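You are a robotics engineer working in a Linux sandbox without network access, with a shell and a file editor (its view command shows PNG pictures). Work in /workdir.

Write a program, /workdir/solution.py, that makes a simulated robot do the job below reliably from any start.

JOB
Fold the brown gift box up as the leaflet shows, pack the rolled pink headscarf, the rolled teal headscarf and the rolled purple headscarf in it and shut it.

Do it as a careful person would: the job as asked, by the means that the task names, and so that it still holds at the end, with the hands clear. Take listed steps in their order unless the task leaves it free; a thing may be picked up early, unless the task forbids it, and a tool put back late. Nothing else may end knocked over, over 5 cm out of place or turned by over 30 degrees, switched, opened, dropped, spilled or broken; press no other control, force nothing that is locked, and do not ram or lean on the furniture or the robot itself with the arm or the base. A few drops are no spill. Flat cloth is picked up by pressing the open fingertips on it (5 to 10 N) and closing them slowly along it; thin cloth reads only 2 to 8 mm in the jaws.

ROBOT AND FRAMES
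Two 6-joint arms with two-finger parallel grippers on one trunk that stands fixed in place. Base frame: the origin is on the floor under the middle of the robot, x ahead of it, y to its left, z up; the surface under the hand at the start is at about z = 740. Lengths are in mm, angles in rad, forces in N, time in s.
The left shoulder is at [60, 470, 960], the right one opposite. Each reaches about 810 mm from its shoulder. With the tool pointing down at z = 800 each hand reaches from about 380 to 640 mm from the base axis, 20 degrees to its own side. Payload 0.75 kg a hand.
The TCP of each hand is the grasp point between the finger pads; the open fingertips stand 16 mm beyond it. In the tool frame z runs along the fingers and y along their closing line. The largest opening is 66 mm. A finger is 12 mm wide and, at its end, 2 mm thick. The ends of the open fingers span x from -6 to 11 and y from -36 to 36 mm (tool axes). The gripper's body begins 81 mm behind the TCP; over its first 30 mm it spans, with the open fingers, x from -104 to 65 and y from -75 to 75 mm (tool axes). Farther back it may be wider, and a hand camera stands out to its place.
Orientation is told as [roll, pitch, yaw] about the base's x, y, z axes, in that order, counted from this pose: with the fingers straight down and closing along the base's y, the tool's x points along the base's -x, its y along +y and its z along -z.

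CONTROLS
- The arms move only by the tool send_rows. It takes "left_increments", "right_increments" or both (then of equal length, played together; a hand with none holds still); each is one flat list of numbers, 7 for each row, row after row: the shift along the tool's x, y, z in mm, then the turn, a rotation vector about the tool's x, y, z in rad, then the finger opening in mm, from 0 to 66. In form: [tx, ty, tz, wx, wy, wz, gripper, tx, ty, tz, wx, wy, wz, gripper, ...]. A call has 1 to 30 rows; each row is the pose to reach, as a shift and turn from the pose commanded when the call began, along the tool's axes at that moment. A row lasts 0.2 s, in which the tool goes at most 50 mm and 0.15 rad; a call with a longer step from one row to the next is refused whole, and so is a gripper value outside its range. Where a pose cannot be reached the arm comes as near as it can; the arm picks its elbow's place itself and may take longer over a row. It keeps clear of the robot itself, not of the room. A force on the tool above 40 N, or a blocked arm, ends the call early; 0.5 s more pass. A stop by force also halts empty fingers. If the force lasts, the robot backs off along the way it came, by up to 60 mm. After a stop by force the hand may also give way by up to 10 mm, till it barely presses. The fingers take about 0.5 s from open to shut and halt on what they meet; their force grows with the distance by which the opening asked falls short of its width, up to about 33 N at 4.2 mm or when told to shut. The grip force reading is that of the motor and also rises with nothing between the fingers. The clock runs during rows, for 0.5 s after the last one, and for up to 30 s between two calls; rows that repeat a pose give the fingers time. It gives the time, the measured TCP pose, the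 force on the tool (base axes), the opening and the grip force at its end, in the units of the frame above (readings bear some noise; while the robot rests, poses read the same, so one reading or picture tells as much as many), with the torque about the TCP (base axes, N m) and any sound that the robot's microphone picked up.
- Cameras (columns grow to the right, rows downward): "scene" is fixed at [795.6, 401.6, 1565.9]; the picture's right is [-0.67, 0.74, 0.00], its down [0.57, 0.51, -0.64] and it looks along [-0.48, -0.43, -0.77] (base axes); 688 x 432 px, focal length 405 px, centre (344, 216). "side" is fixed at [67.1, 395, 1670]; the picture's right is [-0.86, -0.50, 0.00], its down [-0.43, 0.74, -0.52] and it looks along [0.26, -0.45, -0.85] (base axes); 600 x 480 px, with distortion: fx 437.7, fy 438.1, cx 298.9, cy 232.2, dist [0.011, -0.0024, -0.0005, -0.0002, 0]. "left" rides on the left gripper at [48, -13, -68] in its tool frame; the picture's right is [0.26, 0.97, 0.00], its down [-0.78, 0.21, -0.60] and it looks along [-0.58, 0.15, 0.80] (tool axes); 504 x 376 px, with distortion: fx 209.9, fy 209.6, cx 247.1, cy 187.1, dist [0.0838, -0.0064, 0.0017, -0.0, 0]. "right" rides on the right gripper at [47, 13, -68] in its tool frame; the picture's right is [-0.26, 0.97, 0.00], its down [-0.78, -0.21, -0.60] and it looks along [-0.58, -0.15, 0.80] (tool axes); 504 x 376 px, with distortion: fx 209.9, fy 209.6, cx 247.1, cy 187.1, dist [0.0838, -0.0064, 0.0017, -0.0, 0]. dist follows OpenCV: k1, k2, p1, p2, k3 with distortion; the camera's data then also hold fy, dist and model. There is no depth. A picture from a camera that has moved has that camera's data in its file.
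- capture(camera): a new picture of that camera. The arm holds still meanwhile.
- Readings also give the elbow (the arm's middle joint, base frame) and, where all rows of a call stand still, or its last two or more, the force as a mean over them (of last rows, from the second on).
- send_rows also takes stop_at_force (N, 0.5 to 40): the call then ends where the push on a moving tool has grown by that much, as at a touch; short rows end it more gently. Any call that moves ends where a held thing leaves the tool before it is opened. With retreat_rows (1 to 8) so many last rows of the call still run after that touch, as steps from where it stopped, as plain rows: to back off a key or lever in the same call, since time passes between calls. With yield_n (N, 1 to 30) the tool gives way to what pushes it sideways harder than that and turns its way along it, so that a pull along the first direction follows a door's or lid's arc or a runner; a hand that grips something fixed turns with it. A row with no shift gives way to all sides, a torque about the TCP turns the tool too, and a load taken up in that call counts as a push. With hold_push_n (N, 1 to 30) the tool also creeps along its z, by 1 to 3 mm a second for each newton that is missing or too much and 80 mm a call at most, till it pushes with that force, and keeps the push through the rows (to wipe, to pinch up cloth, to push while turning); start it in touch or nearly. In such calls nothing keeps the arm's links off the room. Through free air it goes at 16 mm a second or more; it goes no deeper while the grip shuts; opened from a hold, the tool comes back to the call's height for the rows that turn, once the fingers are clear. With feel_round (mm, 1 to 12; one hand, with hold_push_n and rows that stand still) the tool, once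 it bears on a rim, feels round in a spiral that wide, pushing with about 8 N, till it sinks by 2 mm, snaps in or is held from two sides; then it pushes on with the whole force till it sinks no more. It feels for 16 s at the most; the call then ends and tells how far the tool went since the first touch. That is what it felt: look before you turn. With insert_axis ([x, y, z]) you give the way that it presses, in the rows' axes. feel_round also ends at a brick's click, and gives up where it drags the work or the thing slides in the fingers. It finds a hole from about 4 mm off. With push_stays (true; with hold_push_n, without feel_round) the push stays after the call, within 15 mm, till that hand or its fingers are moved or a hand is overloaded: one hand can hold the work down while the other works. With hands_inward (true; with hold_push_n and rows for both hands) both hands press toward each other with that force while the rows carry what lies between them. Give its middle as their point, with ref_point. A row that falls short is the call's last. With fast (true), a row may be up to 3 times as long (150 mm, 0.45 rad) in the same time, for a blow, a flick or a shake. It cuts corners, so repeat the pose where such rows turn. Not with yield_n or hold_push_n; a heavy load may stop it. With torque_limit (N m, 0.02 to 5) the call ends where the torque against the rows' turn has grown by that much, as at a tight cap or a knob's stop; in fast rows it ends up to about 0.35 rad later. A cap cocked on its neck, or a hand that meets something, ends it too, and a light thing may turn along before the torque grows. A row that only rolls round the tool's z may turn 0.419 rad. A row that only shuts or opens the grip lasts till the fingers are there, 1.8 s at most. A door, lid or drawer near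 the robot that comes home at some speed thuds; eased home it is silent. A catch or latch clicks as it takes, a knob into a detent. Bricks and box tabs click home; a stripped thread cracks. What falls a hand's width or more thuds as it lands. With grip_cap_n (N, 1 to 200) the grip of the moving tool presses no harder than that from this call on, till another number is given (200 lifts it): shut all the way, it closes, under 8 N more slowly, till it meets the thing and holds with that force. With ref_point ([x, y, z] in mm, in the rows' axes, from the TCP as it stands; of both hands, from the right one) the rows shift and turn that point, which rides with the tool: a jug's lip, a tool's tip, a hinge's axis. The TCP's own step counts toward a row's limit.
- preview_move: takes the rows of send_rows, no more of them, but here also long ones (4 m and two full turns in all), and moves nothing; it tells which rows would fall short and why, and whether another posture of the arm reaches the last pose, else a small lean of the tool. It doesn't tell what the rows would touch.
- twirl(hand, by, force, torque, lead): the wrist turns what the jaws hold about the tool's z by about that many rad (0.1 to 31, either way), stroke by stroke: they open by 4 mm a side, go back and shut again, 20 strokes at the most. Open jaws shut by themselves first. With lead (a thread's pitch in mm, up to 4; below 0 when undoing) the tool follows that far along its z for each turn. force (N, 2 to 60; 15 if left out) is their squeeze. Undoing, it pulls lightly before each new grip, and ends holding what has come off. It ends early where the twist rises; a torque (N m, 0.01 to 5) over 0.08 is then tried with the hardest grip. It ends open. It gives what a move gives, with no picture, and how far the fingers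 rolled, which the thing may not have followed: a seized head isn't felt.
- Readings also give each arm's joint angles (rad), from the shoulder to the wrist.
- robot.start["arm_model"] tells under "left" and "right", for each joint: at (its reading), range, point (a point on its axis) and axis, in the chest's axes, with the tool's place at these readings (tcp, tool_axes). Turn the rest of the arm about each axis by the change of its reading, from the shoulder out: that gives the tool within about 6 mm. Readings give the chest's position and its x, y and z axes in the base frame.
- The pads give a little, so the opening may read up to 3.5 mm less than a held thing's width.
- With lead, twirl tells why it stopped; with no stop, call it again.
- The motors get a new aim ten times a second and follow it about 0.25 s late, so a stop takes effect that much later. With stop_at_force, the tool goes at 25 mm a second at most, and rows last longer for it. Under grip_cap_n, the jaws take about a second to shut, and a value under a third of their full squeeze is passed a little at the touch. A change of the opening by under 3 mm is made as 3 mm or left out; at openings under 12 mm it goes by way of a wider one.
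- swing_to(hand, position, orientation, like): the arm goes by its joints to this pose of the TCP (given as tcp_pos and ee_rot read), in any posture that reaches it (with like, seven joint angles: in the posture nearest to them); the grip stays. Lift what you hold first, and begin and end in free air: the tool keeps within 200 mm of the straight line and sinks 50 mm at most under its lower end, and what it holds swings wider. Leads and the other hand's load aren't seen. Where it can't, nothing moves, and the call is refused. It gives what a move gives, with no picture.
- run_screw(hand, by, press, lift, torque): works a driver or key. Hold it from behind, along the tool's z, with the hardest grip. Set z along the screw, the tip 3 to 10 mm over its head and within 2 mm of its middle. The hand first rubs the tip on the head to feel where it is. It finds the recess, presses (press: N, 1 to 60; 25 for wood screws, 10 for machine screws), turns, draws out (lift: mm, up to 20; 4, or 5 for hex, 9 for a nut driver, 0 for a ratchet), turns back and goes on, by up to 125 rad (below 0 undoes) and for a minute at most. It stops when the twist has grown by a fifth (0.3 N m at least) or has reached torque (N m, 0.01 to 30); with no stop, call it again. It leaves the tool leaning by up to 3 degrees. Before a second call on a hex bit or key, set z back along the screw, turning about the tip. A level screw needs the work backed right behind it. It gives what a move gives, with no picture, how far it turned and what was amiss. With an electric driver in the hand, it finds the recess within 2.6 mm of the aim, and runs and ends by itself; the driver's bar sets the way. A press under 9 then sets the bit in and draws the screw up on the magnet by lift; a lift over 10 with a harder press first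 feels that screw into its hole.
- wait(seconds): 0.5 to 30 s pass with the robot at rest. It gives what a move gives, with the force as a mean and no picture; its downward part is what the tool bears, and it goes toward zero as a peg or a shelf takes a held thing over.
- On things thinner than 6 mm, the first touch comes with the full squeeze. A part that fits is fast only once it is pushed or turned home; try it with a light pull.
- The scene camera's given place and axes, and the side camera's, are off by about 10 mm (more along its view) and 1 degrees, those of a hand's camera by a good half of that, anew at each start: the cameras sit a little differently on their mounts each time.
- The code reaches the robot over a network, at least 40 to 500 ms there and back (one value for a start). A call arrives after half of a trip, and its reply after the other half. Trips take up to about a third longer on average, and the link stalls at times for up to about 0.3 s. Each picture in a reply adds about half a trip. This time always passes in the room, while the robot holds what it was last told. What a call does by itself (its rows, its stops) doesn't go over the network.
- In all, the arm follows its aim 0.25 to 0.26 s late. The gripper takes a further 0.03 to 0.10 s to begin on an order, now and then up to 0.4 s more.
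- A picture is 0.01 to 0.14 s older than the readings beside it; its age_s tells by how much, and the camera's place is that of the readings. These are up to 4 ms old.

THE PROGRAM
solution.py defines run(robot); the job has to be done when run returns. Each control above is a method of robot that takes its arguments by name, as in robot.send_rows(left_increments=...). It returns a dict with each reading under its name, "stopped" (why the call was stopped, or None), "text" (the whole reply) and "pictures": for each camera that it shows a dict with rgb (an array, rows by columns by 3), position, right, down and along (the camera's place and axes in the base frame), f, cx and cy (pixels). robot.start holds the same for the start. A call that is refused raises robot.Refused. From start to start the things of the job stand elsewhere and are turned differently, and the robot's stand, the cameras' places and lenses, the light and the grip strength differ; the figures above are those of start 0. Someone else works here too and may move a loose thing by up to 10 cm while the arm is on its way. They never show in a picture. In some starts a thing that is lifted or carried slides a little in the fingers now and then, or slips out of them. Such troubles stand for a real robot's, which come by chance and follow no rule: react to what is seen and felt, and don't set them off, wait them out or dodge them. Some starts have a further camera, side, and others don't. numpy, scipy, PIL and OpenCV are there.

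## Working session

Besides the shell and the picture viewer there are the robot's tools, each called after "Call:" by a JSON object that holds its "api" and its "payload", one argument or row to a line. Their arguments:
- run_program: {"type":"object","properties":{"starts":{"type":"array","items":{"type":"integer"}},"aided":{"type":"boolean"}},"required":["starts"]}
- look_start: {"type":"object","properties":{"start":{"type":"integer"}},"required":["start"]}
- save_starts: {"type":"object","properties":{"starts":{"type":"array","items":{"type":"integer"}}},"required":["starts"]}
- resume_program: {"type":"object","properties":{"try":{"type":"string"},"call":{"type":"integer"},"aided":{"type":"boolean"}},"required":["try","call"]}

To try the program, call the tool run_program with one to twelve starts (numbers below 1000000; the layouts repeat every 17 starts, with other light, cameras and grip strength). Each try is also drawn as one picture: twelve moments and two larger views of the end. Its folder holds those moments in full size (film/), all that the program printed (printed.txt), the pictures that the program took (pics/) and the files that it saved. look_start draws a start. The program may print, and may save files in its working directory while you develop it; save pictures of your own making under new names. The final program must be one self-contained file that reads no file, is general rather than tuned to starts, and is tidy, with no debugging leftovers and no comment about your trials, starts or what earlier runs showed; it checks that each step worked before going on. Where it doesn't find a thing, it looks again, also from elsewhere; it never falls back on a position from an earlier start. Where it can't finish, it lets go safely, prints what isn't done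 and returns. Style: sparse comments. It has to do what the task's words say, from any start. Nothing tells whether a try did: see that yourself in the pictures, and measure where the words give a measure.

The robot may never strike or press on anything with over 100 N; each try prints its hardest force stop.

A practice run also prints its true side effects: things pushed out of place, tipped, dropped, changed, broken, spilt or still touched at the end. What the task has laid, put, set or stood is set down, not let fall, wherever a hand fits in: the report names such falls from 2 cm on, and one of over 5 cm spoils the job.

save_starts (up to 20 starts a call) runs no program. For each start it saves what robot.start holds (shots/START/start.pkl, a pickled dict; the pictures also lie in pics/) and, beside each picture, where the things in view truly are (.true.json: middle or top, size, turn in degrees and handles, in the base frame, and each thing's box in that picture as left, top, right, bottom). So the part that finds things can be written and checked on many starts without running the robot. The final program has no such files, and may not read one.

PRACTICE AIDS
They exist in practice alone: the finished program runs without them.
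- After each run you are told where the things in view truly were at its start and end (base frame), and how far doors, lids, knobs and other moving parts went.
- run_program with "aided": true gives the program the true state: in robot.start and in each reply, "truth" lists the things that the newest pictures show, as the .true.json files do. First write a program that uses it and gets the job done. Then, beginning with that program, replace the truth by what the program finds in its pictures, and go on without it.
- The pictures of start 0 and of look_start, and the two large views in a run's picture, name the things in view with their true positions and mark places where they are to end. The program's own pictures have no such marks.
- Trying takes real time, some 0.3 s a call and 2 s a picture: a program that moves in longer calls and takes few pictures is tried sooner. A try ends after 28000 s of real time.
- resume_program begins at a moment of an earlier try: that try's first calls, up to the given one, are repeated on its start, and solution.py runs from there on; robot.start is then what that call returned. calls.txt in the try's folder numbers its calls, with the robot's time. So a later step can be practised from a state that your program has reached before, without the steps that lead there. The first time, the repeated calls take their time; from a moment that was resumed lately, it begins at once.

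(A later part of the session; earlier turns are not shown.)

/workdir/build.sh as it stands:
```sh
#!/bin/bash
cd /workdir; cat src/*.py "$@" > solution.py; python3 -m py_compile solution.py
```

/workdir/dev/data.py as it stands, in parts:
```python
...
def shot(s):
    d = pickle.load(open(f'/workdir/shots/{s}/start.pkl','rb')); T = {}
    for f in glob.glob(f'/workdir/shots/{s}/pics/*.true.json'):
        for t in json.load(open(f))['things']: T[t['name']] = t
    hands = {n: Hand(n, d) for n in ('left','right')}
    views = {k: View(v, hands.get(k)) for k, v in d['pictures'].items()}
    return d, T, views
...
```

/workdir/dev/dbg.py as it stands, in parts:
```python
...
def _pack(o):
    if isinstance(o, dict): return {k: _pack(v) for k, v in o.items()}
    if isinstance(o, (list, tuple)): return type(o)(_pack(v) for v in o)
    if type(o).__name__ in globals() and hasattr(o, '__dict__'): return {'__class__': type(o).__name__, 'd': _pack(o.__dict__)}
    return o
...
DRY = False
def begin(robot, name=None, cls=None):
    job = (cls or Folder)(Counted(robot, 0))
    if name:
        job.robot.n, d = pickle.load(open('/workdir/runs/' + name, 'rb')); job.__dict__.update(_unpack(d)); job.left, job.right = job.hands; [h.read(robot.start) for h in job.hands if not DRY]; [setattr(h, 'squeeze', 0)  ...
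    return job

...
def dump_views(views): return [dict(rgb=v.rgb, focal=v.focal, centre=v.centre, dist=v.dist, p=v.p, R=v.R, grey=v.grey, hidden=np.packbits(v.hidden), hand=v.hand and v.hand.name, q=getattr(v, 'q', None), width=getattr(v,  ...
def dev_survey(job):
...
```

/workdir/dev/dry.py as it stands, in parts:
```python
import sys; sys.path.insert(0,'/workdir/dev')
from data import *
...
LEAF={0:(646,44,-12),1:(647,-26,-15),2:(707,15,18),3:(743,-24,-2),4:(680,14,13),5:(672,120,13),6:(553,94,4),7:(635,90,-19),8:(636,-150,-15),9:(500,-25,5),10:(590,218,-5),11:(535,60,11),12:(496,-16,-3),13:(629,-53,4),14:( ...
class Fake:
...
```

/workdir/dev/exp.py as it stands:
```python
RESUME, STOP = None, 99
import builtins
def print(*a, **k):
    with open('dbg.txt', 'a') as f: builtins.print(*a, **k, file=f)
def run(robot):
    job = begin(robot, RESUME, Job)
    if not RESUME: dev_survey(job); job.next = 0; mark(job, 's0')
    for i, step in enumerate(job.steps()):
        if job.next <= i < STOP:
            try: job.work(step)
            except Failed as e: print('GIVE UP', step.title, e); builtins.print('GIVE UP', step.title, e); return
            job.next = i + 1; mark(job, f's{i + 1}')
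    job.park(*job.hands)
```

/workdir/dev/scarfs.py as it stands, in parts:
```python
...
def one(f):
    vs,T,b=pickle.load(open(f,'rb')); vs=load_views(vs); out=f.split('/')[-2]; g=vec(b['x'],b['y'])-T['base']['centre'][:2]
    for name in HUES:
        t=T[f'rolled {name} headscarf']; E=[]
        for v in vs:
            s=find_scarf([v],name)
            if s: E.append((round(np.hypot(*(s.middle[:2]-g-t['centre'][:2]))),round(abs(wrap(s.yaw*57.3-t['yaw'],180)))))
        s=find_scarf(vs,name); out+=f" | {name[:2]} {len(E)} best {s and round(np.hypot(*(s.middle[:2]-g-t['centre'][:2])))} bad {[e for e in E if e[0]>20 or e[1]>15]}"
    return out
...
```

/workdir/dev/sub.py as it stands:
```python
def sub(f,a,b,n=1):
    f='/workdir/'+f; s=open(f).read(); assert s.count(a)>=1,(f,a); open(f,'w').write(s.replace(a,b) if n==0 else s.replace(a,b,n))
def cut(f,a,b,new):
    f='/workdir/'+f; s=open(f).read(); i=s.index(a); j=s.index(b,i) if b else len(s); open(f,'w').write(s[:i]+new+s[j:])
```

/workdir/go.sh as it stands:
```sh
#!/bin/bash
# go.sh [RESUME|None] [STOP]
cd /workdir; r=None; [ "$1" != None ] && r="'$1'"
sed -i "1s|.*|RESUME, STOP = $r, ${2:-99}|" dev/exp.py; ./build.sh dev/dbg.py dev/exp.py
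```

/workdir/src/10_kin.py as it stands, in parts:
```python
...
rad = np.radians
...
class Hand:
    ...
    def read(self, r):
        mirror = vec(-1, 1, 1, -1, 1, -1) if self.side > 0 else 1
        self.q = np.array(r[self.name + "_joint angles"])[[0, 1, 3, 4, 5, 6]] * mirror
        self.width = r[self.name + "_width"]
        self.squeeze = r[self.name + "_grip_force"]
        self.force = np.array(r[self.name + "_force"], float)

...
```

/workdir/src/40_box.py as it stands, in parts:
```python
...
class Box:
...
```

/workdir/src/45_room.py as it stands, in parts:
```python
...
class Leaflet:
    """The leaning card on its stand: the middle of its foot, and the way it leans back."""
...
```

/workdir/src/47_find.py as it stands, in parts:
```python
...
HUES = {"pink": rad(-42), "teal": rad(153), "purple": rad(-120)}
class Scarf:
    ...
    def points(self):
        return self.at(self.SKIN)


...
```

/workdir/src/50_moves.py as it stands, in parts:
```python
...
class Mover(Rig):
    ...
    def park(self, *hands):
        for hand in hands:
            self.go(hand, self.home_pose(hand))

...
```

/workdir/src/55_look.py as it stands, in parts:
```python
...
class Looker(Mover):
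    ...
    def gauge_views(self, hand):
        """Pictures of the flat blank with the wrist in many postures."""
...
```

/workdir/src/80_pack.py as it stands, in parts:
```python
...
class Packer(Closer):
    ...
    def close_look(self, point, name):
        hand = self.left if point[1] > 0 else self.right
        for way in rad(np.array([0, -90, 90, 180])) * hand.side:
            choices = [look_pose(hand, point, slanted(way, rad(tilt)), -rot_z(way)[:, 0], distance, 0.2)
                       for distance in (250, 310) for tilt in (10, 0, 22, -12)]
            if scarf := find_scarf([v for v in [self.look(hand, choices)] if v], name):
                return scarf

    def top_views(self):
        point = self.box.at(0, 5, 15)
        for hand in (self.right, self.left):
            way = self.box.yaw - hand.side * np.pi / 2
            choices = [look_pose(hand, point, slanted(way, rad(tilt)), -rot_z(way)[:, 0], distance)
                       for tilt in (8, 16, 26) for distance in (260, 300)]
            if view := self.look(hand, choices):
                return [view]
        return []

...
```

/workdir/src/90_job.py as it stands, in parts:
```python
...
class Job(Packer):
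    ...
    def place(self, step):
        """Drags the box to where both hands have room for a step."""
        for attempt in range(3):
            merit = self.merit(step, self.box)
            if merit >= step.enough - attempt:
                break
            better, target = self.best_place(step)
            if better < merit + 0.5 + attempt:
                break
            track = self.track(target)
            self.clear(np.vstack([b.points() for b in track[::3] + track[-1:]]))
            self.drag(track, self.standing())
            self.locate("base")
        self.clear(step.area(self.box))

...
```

```bash
cd /workdir && cat > /tmp/e2.py <<'EOF'
import sys; sys.path.insert(0,'/workdir/dev')
from sub import *
sub('src/80_pack.py','''distance, 0.2)
                       for distance in (250, 310)''','''distance)
                       for distance in (310, 250)''')
sub('src/90_job.py','''        for attempt in range(3):
            merit = self.merit''','''        for name in HUES:
            if not self.scarves[name]:
                self.attempt("looking round", partial(self.seek, name))
        for attempt in range(3):
            merit = self.merit''')
EOF
python3 /tmp/e2.py; ./build.sh; cat > dev/t_gv.py <<'EOF'
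import sys; sys.path.insert(0,'/workdir/dev')
from dry import *
rng=np.random.default_rng(1)
for k in list(range(17))+[None]*14:
    d,T,_=shot(k or 0); job=Job(Fake(d)); b=T['brown gift box']; job.box=Box(*b['centre'][:2],rad(b['yaw'])); l=LEAF[(k or 0)%17]; job.leaflet=Leaflet(l[0],l[1],rad(l[2]))
    if k is None:
        job.box=Box(rng.uniform(240,520),rng.uniform(-150,150),rad(rng.uniform(-40,40))); job.leaflet=Leaflet(job.box.points()[:,0].max()+rng.uniform(30,80),rng.uniform(-100,100),0)
    job.park(*job.hands); o=[]
    for h in job.hands: o.append(len(job.gauge_views(h))); job.park(h)
    print(k,round(job.box.x),round(job.box.y),o,end='; ',flush=True)
EOF
python3 dev/t_gv.py
```

```text
0 334 -100 [6, 6]; 1 429 -18 [6, 6]; 2 367 -38 [6, 6]; 3 420 -2 [6, 6]; 4 401 -42 [6, 6]; 5 417 102 [6, 6]; 6 347 -21 [6, 6]; 7 351 27 [6, 6]; 8 288 -111 [6, 6]; 9 306 -66 [6, 6]; 10 331 49 [6, 6]; 11 353 -73 [6, 6]; 12 310 6 [6, 6]; 13 267 -99 [6, 6]; 14 248 -14 [6, 6]; 15 388 -32 [6, 6]; 16 422 -76 [6, 6]; None 383 135 [6, 6]; None 359 98 [6, 6]; None 451 11 [6, 6]; None 367 -110 [6, 6]; None 450 -66 [6, 6]; None 443 12 [6, 6]; None 384 -115 [6, 6]; None 497 -138 [6, 6]; None 420 106 [6, 6]; None 383 3 [6, 6]; None 431 86 [6, 6]; None 263 107 [6, 6]; None 317 -148 [6, 6]; None 319 -85 [6, 6]; 
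```

```bash
cd /workdir && ./go.sh None 8
```

```text
(no output)
```

Call:
{"api": "run_program", "payload": {
  "starts": [65,56],
  "aided": true
}}

```text
start 65: the program ran to its end; ended at 2572 s after 1492 calls; force stops 0; side effects: none; picture: runs/062_start65/film.png
truly, at the start (base frame, mm): brown gift box middle [248.0, -14.0, 741.0], turned -10.0 degrees; rolled pink headscarf middle [344.0, 351.0, 752.0], turned 117.0 degrees; brown gift box inside top [249.0, -12.0, 743.0], turned -10.0 degrees; rolled teal headscarf middle [341.0, -264.0, 752.0], turned 95.0 degrees; rolled purple headscarf middle [259.0, -446.0, 752.0], turned 130.0 degrees; brown gift box right back ear middle [384.0, 58.0, 741.0], turned to 0.0 degrees (shut 90.0, open 0.0); brown gift box back wall middle [265.0, 80.0, 741.0], turned to -0.0 degrees (shut 90.0, open 0.0); brown gift box right lid wing middle [390.0, 153.0, 741.0], turned to 0.0 degrees (shut 90.0, open 0.0); brown gift box right side middle [367.0, -35.0, 741.0], turned to 0.0 degrees (shut 90.0, open 0.0); brown gift box lid middle [281.0, 169.0, 741.0], turned to -0.0 degrees (shut 90.0, open 0.0); brown gift box lid flap middle [296.0, 254.0, 741.0], turned to 0.0 degrees (shut 90.0, open 0.0); brown gift box left back ear middle [147.0, 101.0, 741.0], turned to 0.0 degrees (shut 90.0, open 0.0); brown gift box right front ear middle [350.0, -131.0, 741.0], turned to -0.0 degrees (shut 90.0, open 0.0); brown gift box left lid wing middle [173.0, 192.0, 741.0], turned to 0.0 degrees (shut 90.0, open 0.0); brown gift box front wall middle [232.0, -108.0, 741.0], turned to -0.0 degrees (shut 90.0, open 0.0); brown gift box left side middle [130.0, 7.0, 741.0], turned to 0.0 degrees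 (shut 90.0, open 0.0)
truly, at the end (base frame, mm): brown gift box middle [378.0, -46.0, 742.0], turned 2.0 degrees; rolled pink headscarf middle [344.0, 351.0, 752.0], turned 117.0 degrees; brown gift box inside top [378.0, -44.0, 743.0], turned 2.0 degrees; rolled teal headscarf middle [387.0, -423.0, 752.0], turned -180.0 degrees; rolled purple headscarf middle [259.0, -446.0, 752.0], turned 130.0 degrees; brown gift box left side middle [279.0, -49.0, 766.0], turned to 84.1 degrees (shut 90.0, open 0.0); brown gift box left front ear middle [310.0, -119.0, 768.0], turned to 83.1 degrees (shut 90.0, open 0.0); brown gift box inner wall middle [380.0, -121.0, 792.0], turned to 64.4 degrees (shut 90.0, open 0.0); brown gift box left back ear middle [303.0, 24.0, 768.0], turned to 81.8 degrees (shut 90.0, open 0.0); brown gift box wall top middle [381.0, -145.0, 784.0], turned to 48.0 degrees (shut 90.0, open 0.0); brown gift box front wall middle [381.0, -131.0, 761.0], turned to 53.4 degrees (shut 90.0, open 0.0); brown gift box right front ear middle [450.0, -115.0, 769.0], turned to 84.1 degrees (shut 90.0, open 0.0); brown gift box back wall middle [375.0, 50.0, 742.0], turned to 0.0 degrees (shut 90.0, open 0.0); brown gift box right back ear middle [448.0, 30.0, 768.0], turned to 79.7 degrees (shut 90.0, open 0.0); brown gift box right side middle [477.0, -43.0, 766.0], turned to 83.8 degrees (shut 90.0, open 0.0); brown gift box left lid wing middle [262.0, 140.0, 742.0], turned to 0.0 degrees (shut 90.0, open 0.0)
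truly, parts that move: brown gift box right back ear turns from 90 (shut) to 0 (open) degrees: 0 at the start, -21.1 to 153 on the way, 79.7 at the end; brown gift box back wall turns from 90 (shut) to 0 (open) degrees: -0 at the start, -0 to 2.4 on the way, 0 at the end; brown gift box right lid wing turns from 90 (shut) to 0 (open) degrees: 0 at the start, 0 to 0 on the way, 0 at the end; brown gift box right side turns from 90 (shut) to 0 (open) degrees: 0 at the start, 0 to 144 on the way, 83.8 at the end; brown gift box lid turns from 90 (shut) to 0 (open) degrees: -0 at the start, -0.2 to -0 on the way, -0 at the end; brown gift box lid flap turns from 90 (shut) to 0 (open) degrees: 0 at the start, 0 to 0 on the way, 0 at the end; brown gift box left back ear turns from 90 (shut) to 0 (open) degrees: 0 at the start, -33.4 to 157.2 on the way, 81.8 at the end; brown gift box right front ear turns from 90 (shut) to 0 (open) degrees: -0 at the start, -21.2 to 159.3 on the way, 84.1 at the end
GIVE UP rolling the front wall in rolling the front wall in failed

start 56: the program crashed; ended at 342 s after 226 calls; force stops 0; side effects: none; picture: runs/062_start56/film.png
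truly, at the start (base frame, mm): brown gift box middle [417.0, 102.0, 741.0], turned -23.0 degrees; rolled pink headscarf middle [274.0, 485.0, 752.0], turned -68.0 degrees; brown gift box inside top [418.0, 104.0, 743.0], turned -23.0 degrees; rolled teal headscarf middle [419.0, -175.0, 752.0], turned -46.0 degrees; rolled purple headscarf middle [298.0, -226.0, 752.0], turned -46.0 degrees; brown gift box inner wall middle [359.0, -36.0, 741.0], turned to 0.0 degrees (shut 90.0, open 0.0); brown gift box wall top middle [369.0, -11.0, 741.0], turned to -0.0 degrees (shut 90.0, open 0.0); brown gift box front wall middle [380.0, 14.0, 741.0], turned to -0.0 degrees (shut 90.0, open 0.0); brown gift box left back ear middle [343.0, 237.0, 741.0], turned to 0.0 degrees (shut 90.0, open 0.0); brown gift box left side middle [306.0, 149.0, 741.0], turned to 0.0 degrees (shut 90.0, open 0.0); brown gift box back wall middle [455.0, 191.0, 741.0], turned to -0.0 degrees (shut 90.0, open 0.0); brown gift box right front ear middle [490.0, -34.0, 741.0], turned to -0.0 degrees (shut 90.0, open 0.0); brown gift box left front ear middle [268.0, 59.0, 741.0], turned to -0.0 degrees (shut 90.0, open 0.0); brown gift box left lid wing middle [389.0, 320.0, 741.0], turned to 0.0 degrees (shut 90.0, open 0.0); brown gift box lid middle [490.0, 274.0, 741.0], turned to 0.0 degrees (shut 90.0, open 0.0); brown gift box right back ear middle [565.0, 143.0, 741.0], turned to 0.0 degrees (shut 90.0, open 0.0)
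truly, at the end (base frame, mm): brown gift box middle [417.0, 102.0, 741.0], turned -23.0 degrees; rolled pink headscarf middle [274.0, 485.0, 752.0], turned -68.0 degrees; brown gift box inside top [418.0, 104.0, 743.0], turned -23.0 degrees; rolled teal headscarf middle [419.0, -175.0, 752.0], turned -46.0 degrees; rolled purple headscarf middle [298.0, -226.0, 752.0], turned -46.0 degrees; brown gift box left lid wing middle [389.0, 320.0, 741.0], turned to 0.0 degrees (shut 90.0, open 0.0); brown gift box left back ear middle [343.0, 237.0, 741.0], turned to 0.0 degrees (shut 90.0, open 0.0); brown gift box left side middle [306.0, 149.0, 741.0], turned to 0.0 degrees (shut 90.0, open 0.0); brown gift box lid middle [490.0, 274.0, 741.0], turned to 0.0 degrees (shut 90.0, open 0.0); brown gift box lid flap middle [523.0, 353.0, 741.0], turned to 0.0 degrees (shut 90.0, open 0.0); brown gift box back wall middle [455.0, 191.0, 741.0], turned to -0.0 degrees (shut 90.0, open 0.0); brown gift box left front ear middle [268.0, 59.0, 741.0], turned to -0.0 degrees (shut 90.0, open 0.0); brown gift box right lid wing middle [592.0, 234.0, 741.0], turned to 0.0 degrees (shut 90.0, open 0.0); brown gift box inner wall middle [359.0, -36.0, 741.0], turned to 0.0 degrees (shut 90.0, open 0.0); brown gift box right back ear middle [565.0, 143.0, 741.0], turned to 0.0 degrees (shut 90.0, open 0.0); brown gift box front wall middle [380.0, 14.0, 741.0], turned to -0.0 degrees (shut 90.0, open 0.0)
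truly, parts that move: brown gift box inner wall turns from 90 (shut) to 0 (open) degrees: 0 at the start, 0 to 0 on the way, 0 at the end; brown gift box wall top turns from 90 (shut) to 0 (open) degrees: -0 at the start, -0 to -0 on the way, -0 at the end; brown gift box front wall turns from 90 (shut) to 0 (open) degrees: -0 at the start, -0 to -0 on the way, -0 at the end; brown gift box left back ear turns from 90 (shut) to 0 (open) degrees: 0 at the start, 0 to 0 on the way, 0 at the end; brown gift box left side turns from 90 (shut) to 0 (open) degrees: 0 at the start, 0 to 0 on the way, 0 at the end; brown gift box back wall turns from 90 (shut) to 0 (open) degrees: -0 at the start, -0 to -0 on the way, -0 at the end; brown gift box right front ear turns from 90 (shut) to 0 (open) degrees: -0 at the start, -0 to -0 on the way, -0 at the end; brown gift box left front ear turns from 90 (shut) to 0 (open) degrees: -0 at the start, -0 to -0 on the way, -0 at the end
Traceback (most recent call last):
  File "solution.py", line 2499, in run
    if not RESUME: dev_survey(job); job.next = 0; mark(job, 's0')
                   ~~~~~~~~~~^^^^^
  File "solution.py", line 2484, in dev_survey
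    job.insist('survey', job.survey); T = true_things(job.robot.start); b = T['base']
    ~~~~~~~~~~^^^^^^^^^^^^^^^^^^^^^^
  File "solution.py", line 2334, in insist
    raise Failed(f"{title} failed")
<run_path>.Failed: survey failed
```

```bash
cd /workdir && cat runs/062_start56/dbg.txt | cut -c1-250; echo; sed -n '/MARK s7/,$p' runs/062_start65/dbg.txt | cut -c1-260 | head -60; head -5 runs/062_start65/dbg.txt | cut -c1-250
```

```text
  74 calib [0.4 0.9 0.6 2.2 3.1 0.6 0.8 0.6 0.6 0.5 0.4 7.2 3.9 2.1 6.7 6.4 2.2] [417.0, 102.0] -23.0  {}
survey: the hand cameras don't agree on the blank
  149 calib [0.8 0.9 0.4 2.7 0.3 0.8 0.9 1.  0.6 0.6 7.4 3.5 3.2 5.8 5.4 2. ] [417.0, 102.0] -23.0  {}
survey: the hand cameras don't agree on the blank
  224 calib [0.7 0.7 0.7 2.6 0.7 0.8 0.5 0.9 0.7 0.6 7.2 3.6 2.8 6.1 5.8 2. ] [417.0, 102.0] -23.0  {}
survey: the hand cameras don't agree on the blank

MARK s7 701
  712 pried tips [-25.4  82.   21.2  34.7] w66.0/66 g0 F[ 2.2 -3.1 -5.4] d[ 0.2 -1.6] H[ 0.6  8.  21.8] [378.0, -46.0] 4.0  {'front': 59.9, 'front ear-': 81.6}
 L719 front 2v 0.54 [-1.7 -0.6 -0.1] {'front': 28}  err [-0.  -0.5  0.1] 
  725 roll [ 0  0 -1] -1 w66.0/66 g0 F[-2.2 -1.8  1.7] d[ 0.3 -0.6] H[-0.1  3.7 24.7] [378.0, -47.0] 4.0  {}
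  TROUBLE 771 ['head pan, tilt: [-0.021, 0.974]', 'stopped in row 1 (right hand): the held thing left the tool; the commanded pose is now the measured one']
  774 rolled tips [-23.2  25.2   4.4  29.1] w27.4/28 g2 F[-0.7  1.3  3.3] d[-0.7 -2.9] H[ 1.1 -3.3 14.9] [379.0, -49.0] 4.0  {'top': 73.4, 'inner': 76.6, 'front': 88.3, 'front ear+': 89.9, 'back ear+': 81.7, 'front ear-': 89.9, 'side+': 87.6, 'side-': 87.7}
  783 squeezed tips [-7.3 13.8  4.8 16.7] w12.0/0 g23 F[-0.7 -2.   0.8] d[-0.1 -2.1] H[-2.   6.5 21.8] [379.0, -49.0] 4.0 2 {'inner': 110.5, 'front': 90.5, 'top': 69.5, 'back': 2.4, 'back ear+': 83.8}
  785 down 0 0 tips [-7.  11.6  2.4 12.7] w9.0/0 g28 F[ 1.8  2.9 -4.2] d[ 0.3 -2.3] H[ 0.3  2.6 18.7] [379.0, -49.0] 4.0 1 {'back': 0.9, 'back ear+': 82.7}
  787 down 12 0 tips [-6.7  9.7  2.9 10.9] w9.2/0 g28 F[ 0.7  2.1 12.6] d[ 0.2 -2.9] H[ 1.7  0.7 17.1] [379.0, -49.0] 4.0  {'inner': 109.3, 'top': 70.8}
  789 down 18 0 tips [-6.7  7.5  6.7 10.7] w13.3/0 g26 F[-2.7 -3.3 16.6] d[ 0.2 -2.9] H[ 2.   1.1 16.8] [379.0, -49.0] 4.0  {'inner': 106.5, 'top': 73.7, 'side+': 88.5, 'side-': 88.7}
  791 down 19 0 tips [-7.   7.5  8.2 11.9] w15.4/0 g28 F[-2.1 -2.6 18.9] d[-0.3 -2.3] H[ 0.3  1.3 18.5] [379.0, -49.0] 4.0  {'inner': 105.5, 'top': 74.8}
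  793 down 0 0 tips [-7.5 13.   2.1 14.4] w9.2/0 g28 F[ 1.1  3.2 -2.8] d[-0.5 -2.7] H[-1.2  4.8 19.9] [379.0, -49.0] 4.0 2 {'inner': 106.4}
  795 down 21 0 tips [-6.3  4.9 10.7 10.7] w17.5/0 g28 F[-3.8 -6.8 23.4] d[ 0.2 -2.9] H[ 1.8  0.  15.3] [380.0, -49.0] 4.0  {'back ear+': 81.7}
 L813 front 3v 0.57 [ 4.1 -0.7 -0. ] {'front': 51, 'top': 70, 'inner': 40, 'side+': 85, 'front ear+': 53, 'front ear-': 100}  err [ 1.7 -1.   0.4] {'top': (70, 49), 'inner': (40, 62), 'front ear+': (53, 84), 'front ear-': (100, 82)}
  826 roll [ 0  0 -1] -1 w66.0/66 g0 F[-2.4 -1.2  1.5] d[-0.  -0.3] H[-3.3  3.5 23.2] [381.0, -50.0] 4.0  {}
  TROUBLE 863 ['head pan, tilt: [-0.021, 0.974]', 'stopped in row 1 (right hand): the held thing left the tool; the commanded pose is now the measured one']
  865 rolled tips [-25.5  21.1   3.   24.9] w28.3/28 g1 F[0.2 1.7 2.9] d[-0.9 -0.7] H[-1.1 -1.4 18.3] [381.0, -50.0] 3.0  {'inner': 94.7, 'top': 58.7, 'front': 88.3, 'front ear+': 89.4, 'front ear-': 89.4, 'side+': 86.7, 'side-': 86.8}
  876 squeezed tips [-9.2  6.7  4.8 10.2] w14.0/0 g28 F[-0.8 -3.7  3.3] d[ 0.1 -0.1] H[-1.1 -0.2 22. ] [382.0, -50.0] 4.0  {'front': 90.5, 'inner': 110.5, 'top': 69.5, 'back ear+': 81.3, 'side+': 88.2, 'side-': 88.3}
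  878 down 0 0 tips [-9.2  6.9  0.6  8.2] w9.4/0 g28 F[0.4 2.  2.7] d[ 0.1 -0.1] H[-0.3 -0.3 21.9] [383.0, -50.0] 4.0  {}
  880 down 12 0 tips [-9.1  7.6  0.4  8.8] w9.2/0 g28 F[ 2.1  2.6 16.1] d[ 0.1 -0.3] H[ 1.3 -1.4 20.1] [383.0, -50.0] 4.0  {}
  882 down 18 0 tips [-9.5  5.7  4.3  9.1] w13.8/0 g28 F[-3.8 -4.3 25.2] d[-0.2  0. ] H[ 0.2 -1.3 20.1] [383.0, -50.0] 4.0  {'inner': 108.7, 'top': 71.5}
  884 down 19 0 tips [-9.3  4.3  6.5  9.1] w16.1/0 g29 F[-2.6 -6.1 26.1] d[-0.2  0. ] H[ 0.4 -0.1 21.2] [383.0, -49.0] 4.0  {}
  886 down 0 0 tips [-8.9  4.7  1.3  6.3] w9.9/0 g28 F[0.6 2.6 0. ] d[ 0.1 -0.3] H[-1.4  1.5 24. ] [383.0, -50.0] 4.0  {}
  888 down 21 0 tips [-8.9  3.   7.8  8.7] w17.2/0 g28 F[-3.  -8.1 29.1] d[-0.1 -0.1] H[ 0.9 -1.3 19.9] [383.0, -50.0] 4.0  {}
 L906 front 3v 0.60 [ 2.4  0.7 -0.1] {'front': 52, 'side-': 83, 'front ear-': 95}  err [ 0.8 -0.7  0.8] {'top': (70, 49), 'inner': (41, 63), 'front ear+': (51, 84), 'front ear-': (95, 82)}
  921 dragged to [368. -45.   0.] lag [ 1.6 -1.4  0.2  1.1] [374.0, -47.0] 2.0  {}
 L937 base 3v 0.59 [ 9.9 -0.9  1.9] {'top': 60, 'inner': 48}  err [0.6 0.2 0.4] {'top': (60, 48), 'inner': (48, 62), 'front ear+': (53, 84), 'front ear-': (98, 82)}
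  947 roll [-20   0  -1] -2 w66.0/66 g0 F[-1.9 -1.   1.7] d[ 0.1 -0.1] H[-2.9  3.5 26.9] [374.0, -47.0] 2.0  {}
  TROUBLE 981 ['head pan, tilt: [-0.021, 0.974]', 'stopped in row 1 (right hand): the held thing left the tool; the commanded pose is now the measured one']
  984 rolled tips [-24.3  20.5   3.6  24.3] w27.8/28 g1 F[ 3.7  4.2 -0.5] d[ 0.7 -1.5] H[-0.7  1.8 21.5] [375.0, -47.0] 2.0  {'inner': 91.4, 'top': 62.3, 'front': 88.2, 'front ear+': 89.4, 'front ear-': 89.4, 'side+': 87.0, 'side-': 87.0}
  992 squeezed tips [-7.9  6.   6.4  9.6] w14.3/0 g26 F[-1.5 -3.9  1.6] d[ 1.8 -1.1] H[-2.6  4.1 23.8] [375.0, -47.0] 2.0  {'front': 90.5, 'inner': 110.4, 'top': 69.6, 'side+': 88.2, 'side-': 88.2}
  994 down 0 0 tips [-7.6  5.4  2.2  6.7] w9.4/0 g28 F[0.8 0.7 0.1] d[ 1.8 -1.1] H[-2.   3.7 23.7] [376.0, -47.0] 2.0  {}
  996 down 12 0 tips [-7.3  5.3  2.5  6.6] w9.4/0 g29 F[ 0.8  0.  10.8] d[ 1.8 -1.1] H[ 0.1  0.7 23.2] [376.0, -47.0] 2.0  {}
  998 down 18 0 tips [-7.6  4.1  6.4  7.7] w14.0/0 g27 F[-3.5 -5.  23.6] d[ 2.2 -1.1] H[ 0.2  1.6 22.4] [376.0, -47.0] 2.0  {}
  1000 down 19 0 tips [-7.4  2.9  8.2  7.6] w15.9/0 g28 F[-5.4 -8.4 23.8] d[ 2.2 -1.1] H[-2.2  1.6 23.7] [376.0, -47.0] 2.0  {'inner': 109.5, 'top': 70.6}
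  1002 down 0 0 tips [-7.5  5.8  2.7  7.5] w9.9/0 g27 F[-1.  -0.5  0.3] d[ 1.8 -1.1] H[-1.9  4.3 27.7] [376.0, -47.0] 2.0 1 {'back': 1.2}
  1004 down 21 0 tips [-7.4  3.5  9.2  9.2] w17.2/0 g28 F[-5.1 -8.6 28.5] d[ 2.7 -1.4] H[-0.8  0.9 21.1] [376.0, -47.0] 2.0  {'back': 0.0}
 L1022 front 3v 0.62 [0.6 0.1 0.8] {'front': 53, 'inner': 52}  err [ 1.2 -0.6  0.6] {'top': (58, 48), 'inner': (52, 63), 'front ear+': (53, 84), 'front ear-': (98, 83)}
  1034 roll [ 0  0 -1] 1 w66.0/66 g0 F[-2.  -1.7  1. ] d[ 0.2 -0.4] H[ 1.3  0.5 26.4] [376.0, -46.0] 2.0  {}
  1071 rolled tips [-24.7  21.2   2.6  25. ] w27.1/28 g1 F[-0.1  0.5  3.4] d[ 0.4 -0.8] H[-1.4  1.1 27. ] [376.0, -47.0] 2.0  {'inner': 92.4, 'top': 61.5, 'front': 88.3, 'front ear+': 89.4, 'front ear-': 89.4, 'side+': 86.8, 'side-': 87.0}
  1079 squeezed tips [-9.4  5.7  5.1  9.4] w14.5/0 g28 F[-2.8 -3.2  1.8] d[ 0.3 -0.7] H[-1.7  2.7 23.1] [377.0, -47.0] 2.0  {'front': 90.5, 'inner': 112.9, 'top': 67.0, 'side+': 88.0, 'side-': 88.2}
  1081 down 0 0 tips [-8.7  5.2  1.1  6.6] w9.4/0 g28 F[0.1 1.6 0.5] d[ 0.3 -0.7] H[-1.3  2.7 22.1] [377.0, -47.0] 2.0  {}
  1083 down 12 0 tips [-8.7  5.9  0.8  7.1] w9.2/0 g28 F[-1.7  0.8  9.3] d[ 0.3 -0.7] H[-0.9  1.  21. ] [377.0, -47.0] 2.0  {}
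  1085 down 18 0 tips [-8.4  3.   5.6  6.6] w14.0/0 g28 F[-6.4 -6.6 25.2] d[ 0.7 -0.6] H[-0.8  0.2 21.3] [377.0, -47.0] 2.0  {}
  1087 down 19 0 tips [-8.4  3.   7.4  7.9] w16.1/0 g28 F[ -7.6 -10.3  26.3] d[ 0.7 -0.5] H[-0.3  0.9 21.4] [377.0, -47.0] 2.0  {}
  1089 down 0 0 tips [-8.4  4.1  1.8  5.8] w9.9/0 g28 F[ 1.8  3.6 -0.3] d[ 0.7 -0.5] H[-1.9  4.5 25.5] [377.0, -47.0] 2.0  {}
  1091 down 21 0 tips [-8.5  3.1  8.2  8.9] w17.2/0 g28 F[ -6.8 -11.2  30.6] d[ 0.7 -0.5] H[ 0.1 -0.2 20.9] [377.0, -47.0] 2.0  {}
 L1109 front 3v 0.57 [0.4 0.7 0.1] {'front': 52, 'top': 69, 'inner': 42}  err [ 0.9 -0.5  0.6] {'top': (69, 48), 'inner': (42, 64), 'front ear+': (51, 84), 'front ear-': (95, 83)}
  1120 roll [ 0  0 -1] -1 w66.0/66 g0 F[-2.2 -1.5  0.6] d[ 0.8 -0.4] H[-0.4  3.  26.1] [377.0, -47.0] 2.0  {}
  TROUBLE 1156 ['head pan, tilt: [-0.021, 0.974]', 'stopped in row 1 (right hand): the held thing left the tool; the commanded pose is now the measured one']
  1159 rolled tips [-24.   22.2   3.3  25.8] w27.1/28 g1 F[3.8 4.1 2.8] d[ 0.5 -1.6] H[ 1.6  0.3 21.8] [378.0, -48.0] 2.0  {'inner': 96.6, 'top': 57.0, 'front': 88.4, 'front ear+': 89.4, 'front ear-': 89.4, 'side+': 86.5, 'side-': 86.6}
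  1167 squeezed tips [-8.3  5.   6.1  8.8] w14.5/0 g26 F[-3.5 -5.   2.4] d[ 0.5 -1.6] H[ 0.6  4.3 24.7] [378.0, -48.0] 2.0  {'front': 90.5, 'inner': 113.5, 'top': 66.4, 'side+': 88.0, 'side-': 88.2}
  1169 down 0 0 tips [-7.9  5.6  1.7  6.9] w9.2/0 g28 F[-1.2 -0.7  1.5] d[ 1.4 -1. ] H[ 0.9  1.6 24.1] [379.0, -48.0] 2.0  {}
  1171 down 12 0 tips [-7.9  5.2  1.9  6.5] w9.4/0 g28 F[-1.3 -1.3 12.8] d[ 0.6 -1.8] H[ 2.2  0.9 22.3] [379.0, -48.0] 2.0  {}
  1173 down 18 0 tips [-7.3  3.7  6.5  7.2] w13.8/0 g28 F[-5.6 -7.2 26.2] d[ 1.5 -1.2] H[ 2.5  0.8 23.4] [379.0, -48.0] 2.0  {}
  1175 down 19 0 tips [-7.4  2.8  8.2  7.6] w15.9/0 g28 F[ -6.6 -10.8  28.5] d[ 1.5 -1.2] H[ 1.8  1.5 24.3] [379.0, -47.0] 2.0  {}
  1177 down 0 0 tips [-7.7  3.9  3.2  5.8] w10.6/0 g25 F[ 0.  -0.2  0.5] d[ 1.5 -1.2] H[ 0.9  3.4 24.9] [379.0, -48.0] 2.0  {'back ear+': 80.7}
  1179 down 21 0 tips [-6.9  2.7 10.1  8.7] w17.7/0 g28 F[ -8.3 -13.2  33.6] d[ 1.9 -1. ] H[ 1.1  2.3 23.7] [379.0, -47.0] 2.0  {}
 L1197 front 3v 0.61 [ 0.8  0.2 -0. ] {'front': 52, 'front ear-': 99}  err [ 1.2 -0.5  0.5] {'top': (69, 48), 'inner': (44, 64), 'front ear+': (52, 84), 'front ear-': (99, 83)}
  1213 dragged to [368. -45.   0.] lag [-3.5  0.1 -2.6  2.5] [374.0, -46.0] 1.0  {}
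  75 calib [0.5 0.5 0.5 1.  0.9 0.4 0.3 0.5 0.5 0.4 0.6 0.7 0.5 0.4 0.3 0.5] [248.0, -14.0] -10.0  {}
gauge [ 3.5  0.4 -0.1] pi [0.4 0.9 0.4] te [ 1.6  1.  -2.1] pu [-1.4 -0.8  2.4] leaf [ 539.3 -122.3] 18
MARK s0 78
  85 sweep side+ right [30.  0.  1. 40. 20. 40.] 7 w36.1/36 g0 F[ 1.3  1.5 21.8] [248.0, -14.0] -10.0  {}
  93 poked tips [-55.8  24.8 -16.   18.3] w40.0/40 g0 F[ 3.3  3.2 -1.6] d[ 0.5 -0.6] H[-8.4  3.6 23.8] [247.0, -14.0] -12.0  {}
```

```bash
cd /workdir && for r in 060_start44 060_start47 060_start49 060_start50 060_start51 060_start52 055_start31 055_start26; do echo $r; grep -h "rolled\|squeezed\| down " runs/$r/dbg.txt | cut -c1-210; done
```

```text
060_start44
  567 rolled tips [-28.7  23.8   0.6  27.8] w29.1/28 g2 F[-0.6  3.6  5.5] d[-0.9  0.9] H[ 2.2 -3.8 23.4] [396.0, -23.0] 1.0  {'top': 98.5, 'inner': 46.8, 'front': 90.5, 'front ear-': 90.0, 'front ear+': 90.4, '
  575 squeezed tips [-10.    7.1   4.2  10.9] w14.3/0 g31 F[-7.7 -9.5  4. ] d[-0.8  1.3] H[-1.1  4.1 27. ] [397.0, -23.0] 2.0  {'inner': 110.5, 'top': 69.5, 'side+': 89.5}
  577 down 0 0 tips [-10.8   9.1  -1.2  10.4] w9.3/0 g33 F[-0.5 -0.8  2.3] d[0.2 1.7] H[-0.3  1.9 26.9] [398.0, -22.0] 2.0  {'side-': 89.3}
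  579 down 12 0 tips [-9.9  8.4 -0.3  9.8] w9.3/0 g33 F[-1.1 -2.8 21.7] d[0.2 1.7] H[ 1.9  0.1 24.7] [398.0, -22.0] 2.0  {}
  581 down 18 2 tips [-10.9   6.4   3.1   9.9] w14.0/0 g33 F[-6.8 -9.3 26.1] d[0.6 1.8] H[ 0.5  1.2 26. ] [398.0, -22.0] 2.0  {'inner': 99.8, 'top': 80.7}
060_start47
  677 rolled tips [-25.5  25.4   3.5  29.3] w28.8/28 g2 F[-1.9  2.2  2.5] d[ 0.5 -0.4] H[ 0.7 -5.9 15.7] [400.0, -23.0] 0.0  {'top': 98.2, 'inner': 44.5, 'front': 90.5, 'front ear+': 90.3, 'front ear-': 90.1, '
  693 squeezed tips [-18.2  14.7   2.1  19.6] w20.4/0 g18 F[-2.  -1.7  1.4] d[1.1 0.8] H[-0.1  2.  17.9] [403.0, -21.0] 1.0 1 {'inner': 108.0, 'top': 68.5, 'front ear-': 91.0}
  695 down 0 0 tips [-10.9  15.1  -1.3  16.3] w9.3/0 g21 F[ 1.9  2.1 -1.3] d[2.2 1.9] H[ 0.8  0.5 16.2] [403.0, -20.0] 1.0  {'inner': 109.7, 'top': 70.4, 'front ear-': 90.0}
  697 down 12 0 tips [-10.8  14.7  -0.8  15.9] w9.6/0 g20 F[-0.8 -0.4 17.5] d[2.2 1.9] H[ 2.1 -0.4 14.5] [403.0, -20.0] 1.0  {'inner': 107.8, 'top': 72.4}
  699 down 18 2 tips [-11.   12.2   2.3  15.4] w13.2/0 g21 F[-1.1 -3.7 22.5] d[2.2 1.9] H[ 1.9 -0.1 16.1] [403.0, -20.0] 1.0  {'inner': 100.6, 'top': 79.8}
060_start49
  624 rolled tips [-26.   26.9   1.7  30.7] w27.5/28 g4 F[-7.5 -5.5  4.5] d[2.5 0.9] H[ 3.8 -0.4 14.9] [397.0, -31.0] -1.0  {'top': 96.8, 'inner': 47.9, 'front': 88.5, 'front ear+': 89.5, 'front ear-': 89.5, 's
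  636 squeezed tips [-11.8  18.4  -0.2  21.2] w11.5/0 g31 F[-1.3 -4.9  2.2] d[5.  2.4] H[-1.4  2.5 18.5] [399.0, -29.0] 0.0 2 {'inner': 111.2, 'front': 90.5, 'top': 68.7, 'back': 2.2}
  638 down 0 0 tips [-12.   14.1  -2.4  15.3] w9.2/0 g24 F[ 3.5  3.3 -1.9] d[4.  2.7] H[ 1.4 -1.2 15.4] [399.0, -29.0] 0.0  {'back': 0.0}
  640 down 12 0 tips [-11.6  14.   -1.7  15.3] w9.5/0 g24 F[ 0.2 -3.4 18.5] d[4.2 2.7] H[ 0.8 -2.1 15.7] [399.0, -29.0] 0.0  {}
  642 down 18 2 tips [-11.8  11.4   1.3  14.6] w13.0/0 g31 F[-4.  -9.  23.5] d[4.2 2.7] H[ 0.9 -1.6 15.3] [399.0, -29.0] 0.0  {'inner': 100.2, 'top': 80.2}
060_start50
  734 rolled tips [-26.2  23.4   2.   27.1] w28.0/28 g3 F[2.1 3.  1.8] d[-0.6  0.8] H[ 1.7 -4.8 13.7] [394.0, -18.0] 2.0  {'top': 97.8, 'inner': 48.3, 'front': 90.5, 'front ear+': 90.0, 'front ear-': 90.0, 'sid
  746 squeezed tips [-13.1  20.1  -2.5  22.6] w10.4/0 g29 F[-0.9 -1.9  2.5] d[1.  3.8] H[ 0.4  3.1 18.8] [396.0, -15.0] 3.0 4 {'inner': 110.6, 'top': 69.4, 'back': 4.0}
  748 down 0 0 tips [-11.7  12.6  -2.3  13.8] w9.0/0 g25 F[ 3.2  4.7 -3.4] d[0.2 3.6] H[ 1.7 -0.6 15.5] [396.0, -14.0] 3.0 1 {'back': 0.9}
  750 down 12 0 tips [-11.2  10.5  -1.6  11.7] w9.2/0 g26 F[ 0.8 -0.4  9.6] d[-0.2  3.9] H[ 3.8 -3.6 14.8] [395.0, -14.0] 3.0  {'inner': 109.4, 'top': 70.8}
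  752 down 18 2 tips [-11.9   9.4   1.4  12.5] w13.2/0 g31 F[-3.2 -5.2 18.4] d[-0.2  3.9] H[ 3.7 -2.7 14.8] [395.0, -14.0] 3.0  {'inner': 101.0, 'top': 79.5}
060_start51
  675 rolled tips [-24.1  25.3   5.2  29.5] w29.1/28 g1 F[-0.7  2.5  0.6] d[-0.7 -0.3] H[ 2.2 -4.1  9.4] [389.0, -29.0] -3.0  {'top': 97.2, 'inner': 48.7, 'front': 88.4, 'front ear+': 89.6, 'front ear-': 89.6, 
  686 squeezed tips [-11.3  20.6  -0.4  23.2] w10.8/0 g22 F[-1.3 -3.7  3.4] d[1.4 1.4] H[ 0.4  3.2 10. ] [392.0, -26.0] -1.0 4 {'inner': 109.8, 'front': 90.5, 'top': 70.3, 'back': 4.0}
  688 down 0 0 tips [-11.   15.   -1.3  16.2] w9.3/0 g23 F[ 3.1  3.7 -1.4] d[1.  1.8] H[ 1.3 -0.4  8.2] [392.0, -26.0] -1.0 1 {'back': 1.3}
  690 down 12 0 tips [-10.2  12.3  -0.6  13.5] w9.3/0 g24 F[ 2.7  0.9 13.9] d[-0.2  1.4] H[ 1.6 -1.2  7.9] [392.0, -26.0] -2.0  {'inner': 108.2, 'top': 72.0, 'back': 0.0}
  692 down 18 2 tips [-10.7  10.8   2.6  13.8] w13.2/0 g29 F[ 0.3 -4.1 18.8] d[0.  1.5] H[1.5 0.8 9.5] [392.0, -26.0] -2.0  {'inner': 100.6, 'top': 79.8}
060_start52
  544 rolled tips [-27.7  24.8   0.4  28.4] w27.9/28 g4 F[4.9 4.  2.2] d[0.2 2.1] H[-2.5  0.  21.9] [398.0, -20.0] 1.0  {'top': 98.5, 'inner': 46.0, 'front': 90.5, 'front ear+': 90.5, 'front ear-': 90.2, 'side+
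  554 squeezed tips [-10.7  11.4   3.1  15. ] w13.9/0 g33 F[-4.5 -6.4  9.2] d[1.  2.3] H[-0.7  0.3 22.9] [399.0, -19.0] 1.0  {'inner': 110.1, 'top': 70.0, 'side+': 89.2, 'side-': 89.3}
  556 down 0 0 tips [-10.4  13.   -0.9  14.2] w9.2/0 g33 F[ 0.7 -0.6  6.3] d[1.  2.1] H[ 0.4 -1.  22.7] [399.0, -19.0] 1.0  {}
  558 down 12 0 tips [-11.1  12.3  -1.3  13.6] w9.5/0 g33 F[-7.  -8.9 25.3] d[1.  2.1] H[ 0.5 -3.  20.7] [399.0, -19.0] 1.0  {'inner': 109.1, 'top': 71.0}
  560 down 18 2 tips [-10.8  10.1   2.6  13.4] w13.4/0 g33 F[-3.3 -7.1 30.8] d[1.9 2.8] H[ 0.4 -2.1 21.5] [399.0, -19.0] 1.0  {'inner': 100.5, 'top': 80.0}
055_start31
  836 rolled tips [-24.4  22.3   2.4  25.8] w26.6/28 g2 F[1.6 4.1 4.4] d[ 0.2 -1.4] H[ 1.2 -4.1 16.2] [362.0, 31.0] -1.0  {'top': 98.0, 'inner': 51.8, 'front': 90.3, 'front ear+': 89.8, 'front ear-': 89.8, 'sid
  848 squeezed tips [-9.5 18.5  2.  21.2] w11.4/0 g30 F[-1.5 -3.2  2.8] d[0.9 0. ] H[-2.5  5.  22.3] [362.0, 32.0] 0.0 2 {'inner': 110.6, 'top': 69.4, 'back': 2.2}
  850 down 0 0 tips [-9.1 14.   0.4 15.2] w9.2/0 g23 F[ 1.8  2.5 -1. ] d[ 1.1 -0.3] H[-0.8  4.2 18.2] [363.0, 32.0] 0.0  {'back': 0.0}
  852 down 12 0 tips [-9.5 15.1  0.  16.3] w9.2/0 g23 F[-1.9 -3.8 16.5] d[ 0.9 -0.1] H[ 1.2  1.4 17.9] [363.0, 32.0] 0.0  {}
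  854 down 18 2 tips [-9.5 13.   3.5 16.1] w13.0/0 g32 F[-1.6 -4.6 24.8] d[1.3 0. ] H[-0.4  2.3 18.5] [363.0, 32.0] 0.0  {'inner': 100.7, 'top': 79.8}
055_start26
  778 rolled tips [-26.2  22.4   3.3  26.3] w29.3/28 g3 F[-0.5 -3.   8. ] d[-1.2  0.3] H[ 1.3 -2.6 22.5] [366.0, 26.0] 1.0  {'top': 98.2, 'inner': 46.0, 'front': 90.5, 'front ear+': 90.2, 'front ear-': 90.2, 's
  786 squeezed tips [-7.5  8.   6.9 11.9] w14.5/0 g24 F[ -8.9 -13.2   5.6] d[-1.   1.7] H[ 0.2  4.  27.6] [367.0, 27.0] 1.0  {'inner': 109.5, 'top': 70.6}
  788 down 0 0 tips [-7.8  9.4  2.1 10.7] w9.5/0 g24 F[ 0.2 -0.4  4.9] d[-1.1  1.8] H[ 0.9  1.9 22.4] [367.0, 27.0] 1.0  {}
  790 down 12 0 tips [-7.   9.2  2.9 10.5] w9.5/0 g24 F[-0.4 -4.6 21.7] d[-0.6  1.4] H[ 2.4  1.2 22.4] [367.0, 27.0] 1.0  {'inner': 106.8, 'top': 73.4}
  792 down 18 2 tips [-7.6  7.2  6.7 10.8] w14.3/0 g24 F[ -6.8 -12.9  28.1] d[-0.7  1.5] H[ 0.   2.5 23.5] [367.0, 27.0] 1.0  {'inner': 100.3, 'top': 80.1}
```

```bash
cd /workdir && cat >> dev/dbg.py <<'EOF'
_calibrate = calibrate
def calibrate(hands, views, box):
    if not DRY and not os.path.exists('cal.pkl'): pickle.dump((dump_views(views), [_pack(h) for h in hands], vars(box)), open('cal.pkl', 'wb'))
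    return _calibrate(hands, views, box)
import os
EOF
cp dev/exp.py dev/exp_main.py
cat > dev/exp_survey.py <<'EOF'
import builtins
def print(*a, **k):
    with open('dbg.txt', 'a') as f: builtins.print(*a, **k, file=f)
def run(robot):
    job = begin(robot, None, Job)
    job.insist = lambda t, a: a()
    try: dev_survey(job)
    except Failed as e: print('FAILED', e)
    builtins.print(open('dbg.txt').read())
EOF
./build.sh dev/dbg.py dev/exp_survey.py
```

```text
(no output)
```

Call:
{"api": "run_program", "payload": {
  "starts": [56],
  "aided": true
}}

```text
start 56: the program ran to its end; ended at 118 s after 74 calls; force stops 0; side effects: none; picture: runs/063_start56/film.png
truly, at the start (base frame, mm): brown gift box middle [417.0, 102.0, 741.0], turned -23.0 degrees; rolled pink headscarf middle [274.0, 485.0, 752.0], turned -68.0 degrees; brown gift box inside top [418.0, 104.0, 743.0], turned -23.0 degrees; rolled teal headscarf middle [419.0, -175.0, 752.0], turned -46.0 degrees; rolled purple headscarf middle [298.0, -226.0, 752.0], turned -46.0 degrees; brown gift box inner wall middle [359.0, -36.0, 741.0], turned to 0.0 degrees (shut 90.0, open 0.0); brown gift box wall top middle [369.0, -11.0, 741.0], turned to -0.0 degrees (shut 90.0, open 0.0); brown gift box front wall middle [380.0, 14.0, 741.0], turned to -0.0 degrees (shut 90.0, open 0.0); brown gift box left back ear middle [343.0, 237.0, 741.0], turned to 0.0 degrees (shut 90.0, open 0.0); brown gift box left side middle [306.0, 149.0, 741.0], turned to 0.0 degrees (shut 90.0, open 0.0); brown gift box back wall middle [455.0, 191.0, 741.0], turned to -0.0 degrees (shut 90.0, open 0.0); brown gift box right front ear middle [490.0, -34.0, 741.0], turned to -0.0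 degrees (shut 90.0, open 0.0); brown gift box left front ear middle [268.0, 59.0, 741.0], turned to -0.0 degrees (shut 90.0, open 0.0); brown gift box left lid wing middle [389.0, 320.0, 741.0], turned to 0.0 degrees (shut 90.0, open 0.0); brown gift box lid middle [490.0, 274.0, 741.0], turned to 0.0 degrees (shut 90.0, open 0.0); brown gift box right back ear middle [565.0, 143.0, 741.0], turned to 0.0 degrees (shut 90.0, open 0.0)
truly, at the end (base frame, mm): brown gift box middle [417.0, 102.0, 741.0], turned -23.0 degrees; rolled pink headscarf middle [274.0, 485.0, 752.0], turned -68.0 degrees; brown gift box inside top [418.0, 104.0, 743.0], turned -23.0 degrees; rolled teal headscarf middle [419.0, -175.0, 752.0], turned -46.0 degrees; rolled purple headscarf middle [298.0, -226.0, 752.0], turned -46.0 degrees; brown gift box left lid wing middle [389.0, 320.0, 741.0], turned to 0.0 degrees (shut 90.0, open 0.0); brown gift box left back ear middle [343.0, 237.0, 741.0], turned to 0.0 degrees (shut 90.0, open 0.0); brown gift box lid middle [490.0, 274.0, 741.0], turned to 0.0 degrees (shut 90.0, open 0.0); brown gift box left side middle [306.0, 149.0, 741.0], turned to 0.0 degrees (shut 90.0, open 0.0); brown gift box lid flap middle [523.0, 353.0, 741.0], turned to 0.0 degrees (shut 90.0, open 0.0); brown gift box back wall middle [455.0, 191.0, 741.0], turned to -0.0 degrees (shut 90.0, open 0.0); brown gift box left front ear middle [268.0, 59.0, 741.0], turned to -0.0 degrees (shut 90.0, open 0.0); brown gift box right lid wing middle [592.0, 234.0, 741.0], turned to 0.0 degrees (shut 90.0, open 0.0); brown gift box inner wall middle [359.0, -36.0, 741.0], turned to 0.0 degrees (shut 90.0, open 0.0); brown gift box right back ear middle [565.0, 143.0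, 741.0], turned to 0.0 degrees (shut 90.0, open 0.0); brown gift box wall top middle [369.0, -11.0, 741.0], turned to -0.0 degrees (shut 90.0, open 0.0)
truly, parts that move: brown gift box inner wall turns from 90 (shut) to 0 (open) degrees: 0 at the start, 0 to 0 on the way, 0 at the end; brown gift box wall top turns from 90 (shut) to 0 (open) degrees: -0 at the start, -0 to -0 on the way, -0 at the end; brown gift box front wall turns from 90 (shut) to 0 (open) degrees: -0 at the start, -0 to -0 on the way, -0 at the end; brown gift box left back ear turns from 90 (shut) to 0 (open) degrees: 0 at the start, 0 to 0 on the way, 0 at the end; brown gift box left side turns from 90 (shut) to 0 (open) degrees: 0 at the start, 0 to 0 on the way, 0 at the end; brown gift box back wall turns from 90 (shut) to 0 (open) degrees: -0 at the start, -0 to -0 on the way, -0 at the end; brown gift box right front ear turns from 90 (shut) to 0 (open) degrees: -0 at the start, -0 to -0 on the way, -0 at the end; brown gift box left front ear turns from 90 (shut) to 0 (open) degrees: -0 at the start, -0 to -0 on the way, -0 at the end
  74 calib [0.5 0.6 0.6 1.9 3.5 0.6 0.7 0.5 0.6 0.4 0.5 7.2 3.2 1.9 7.4 6.5 2.9] [417.0, 102.0] -23.0  {}
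FAILED the hand cameras don't agree on the blank
```

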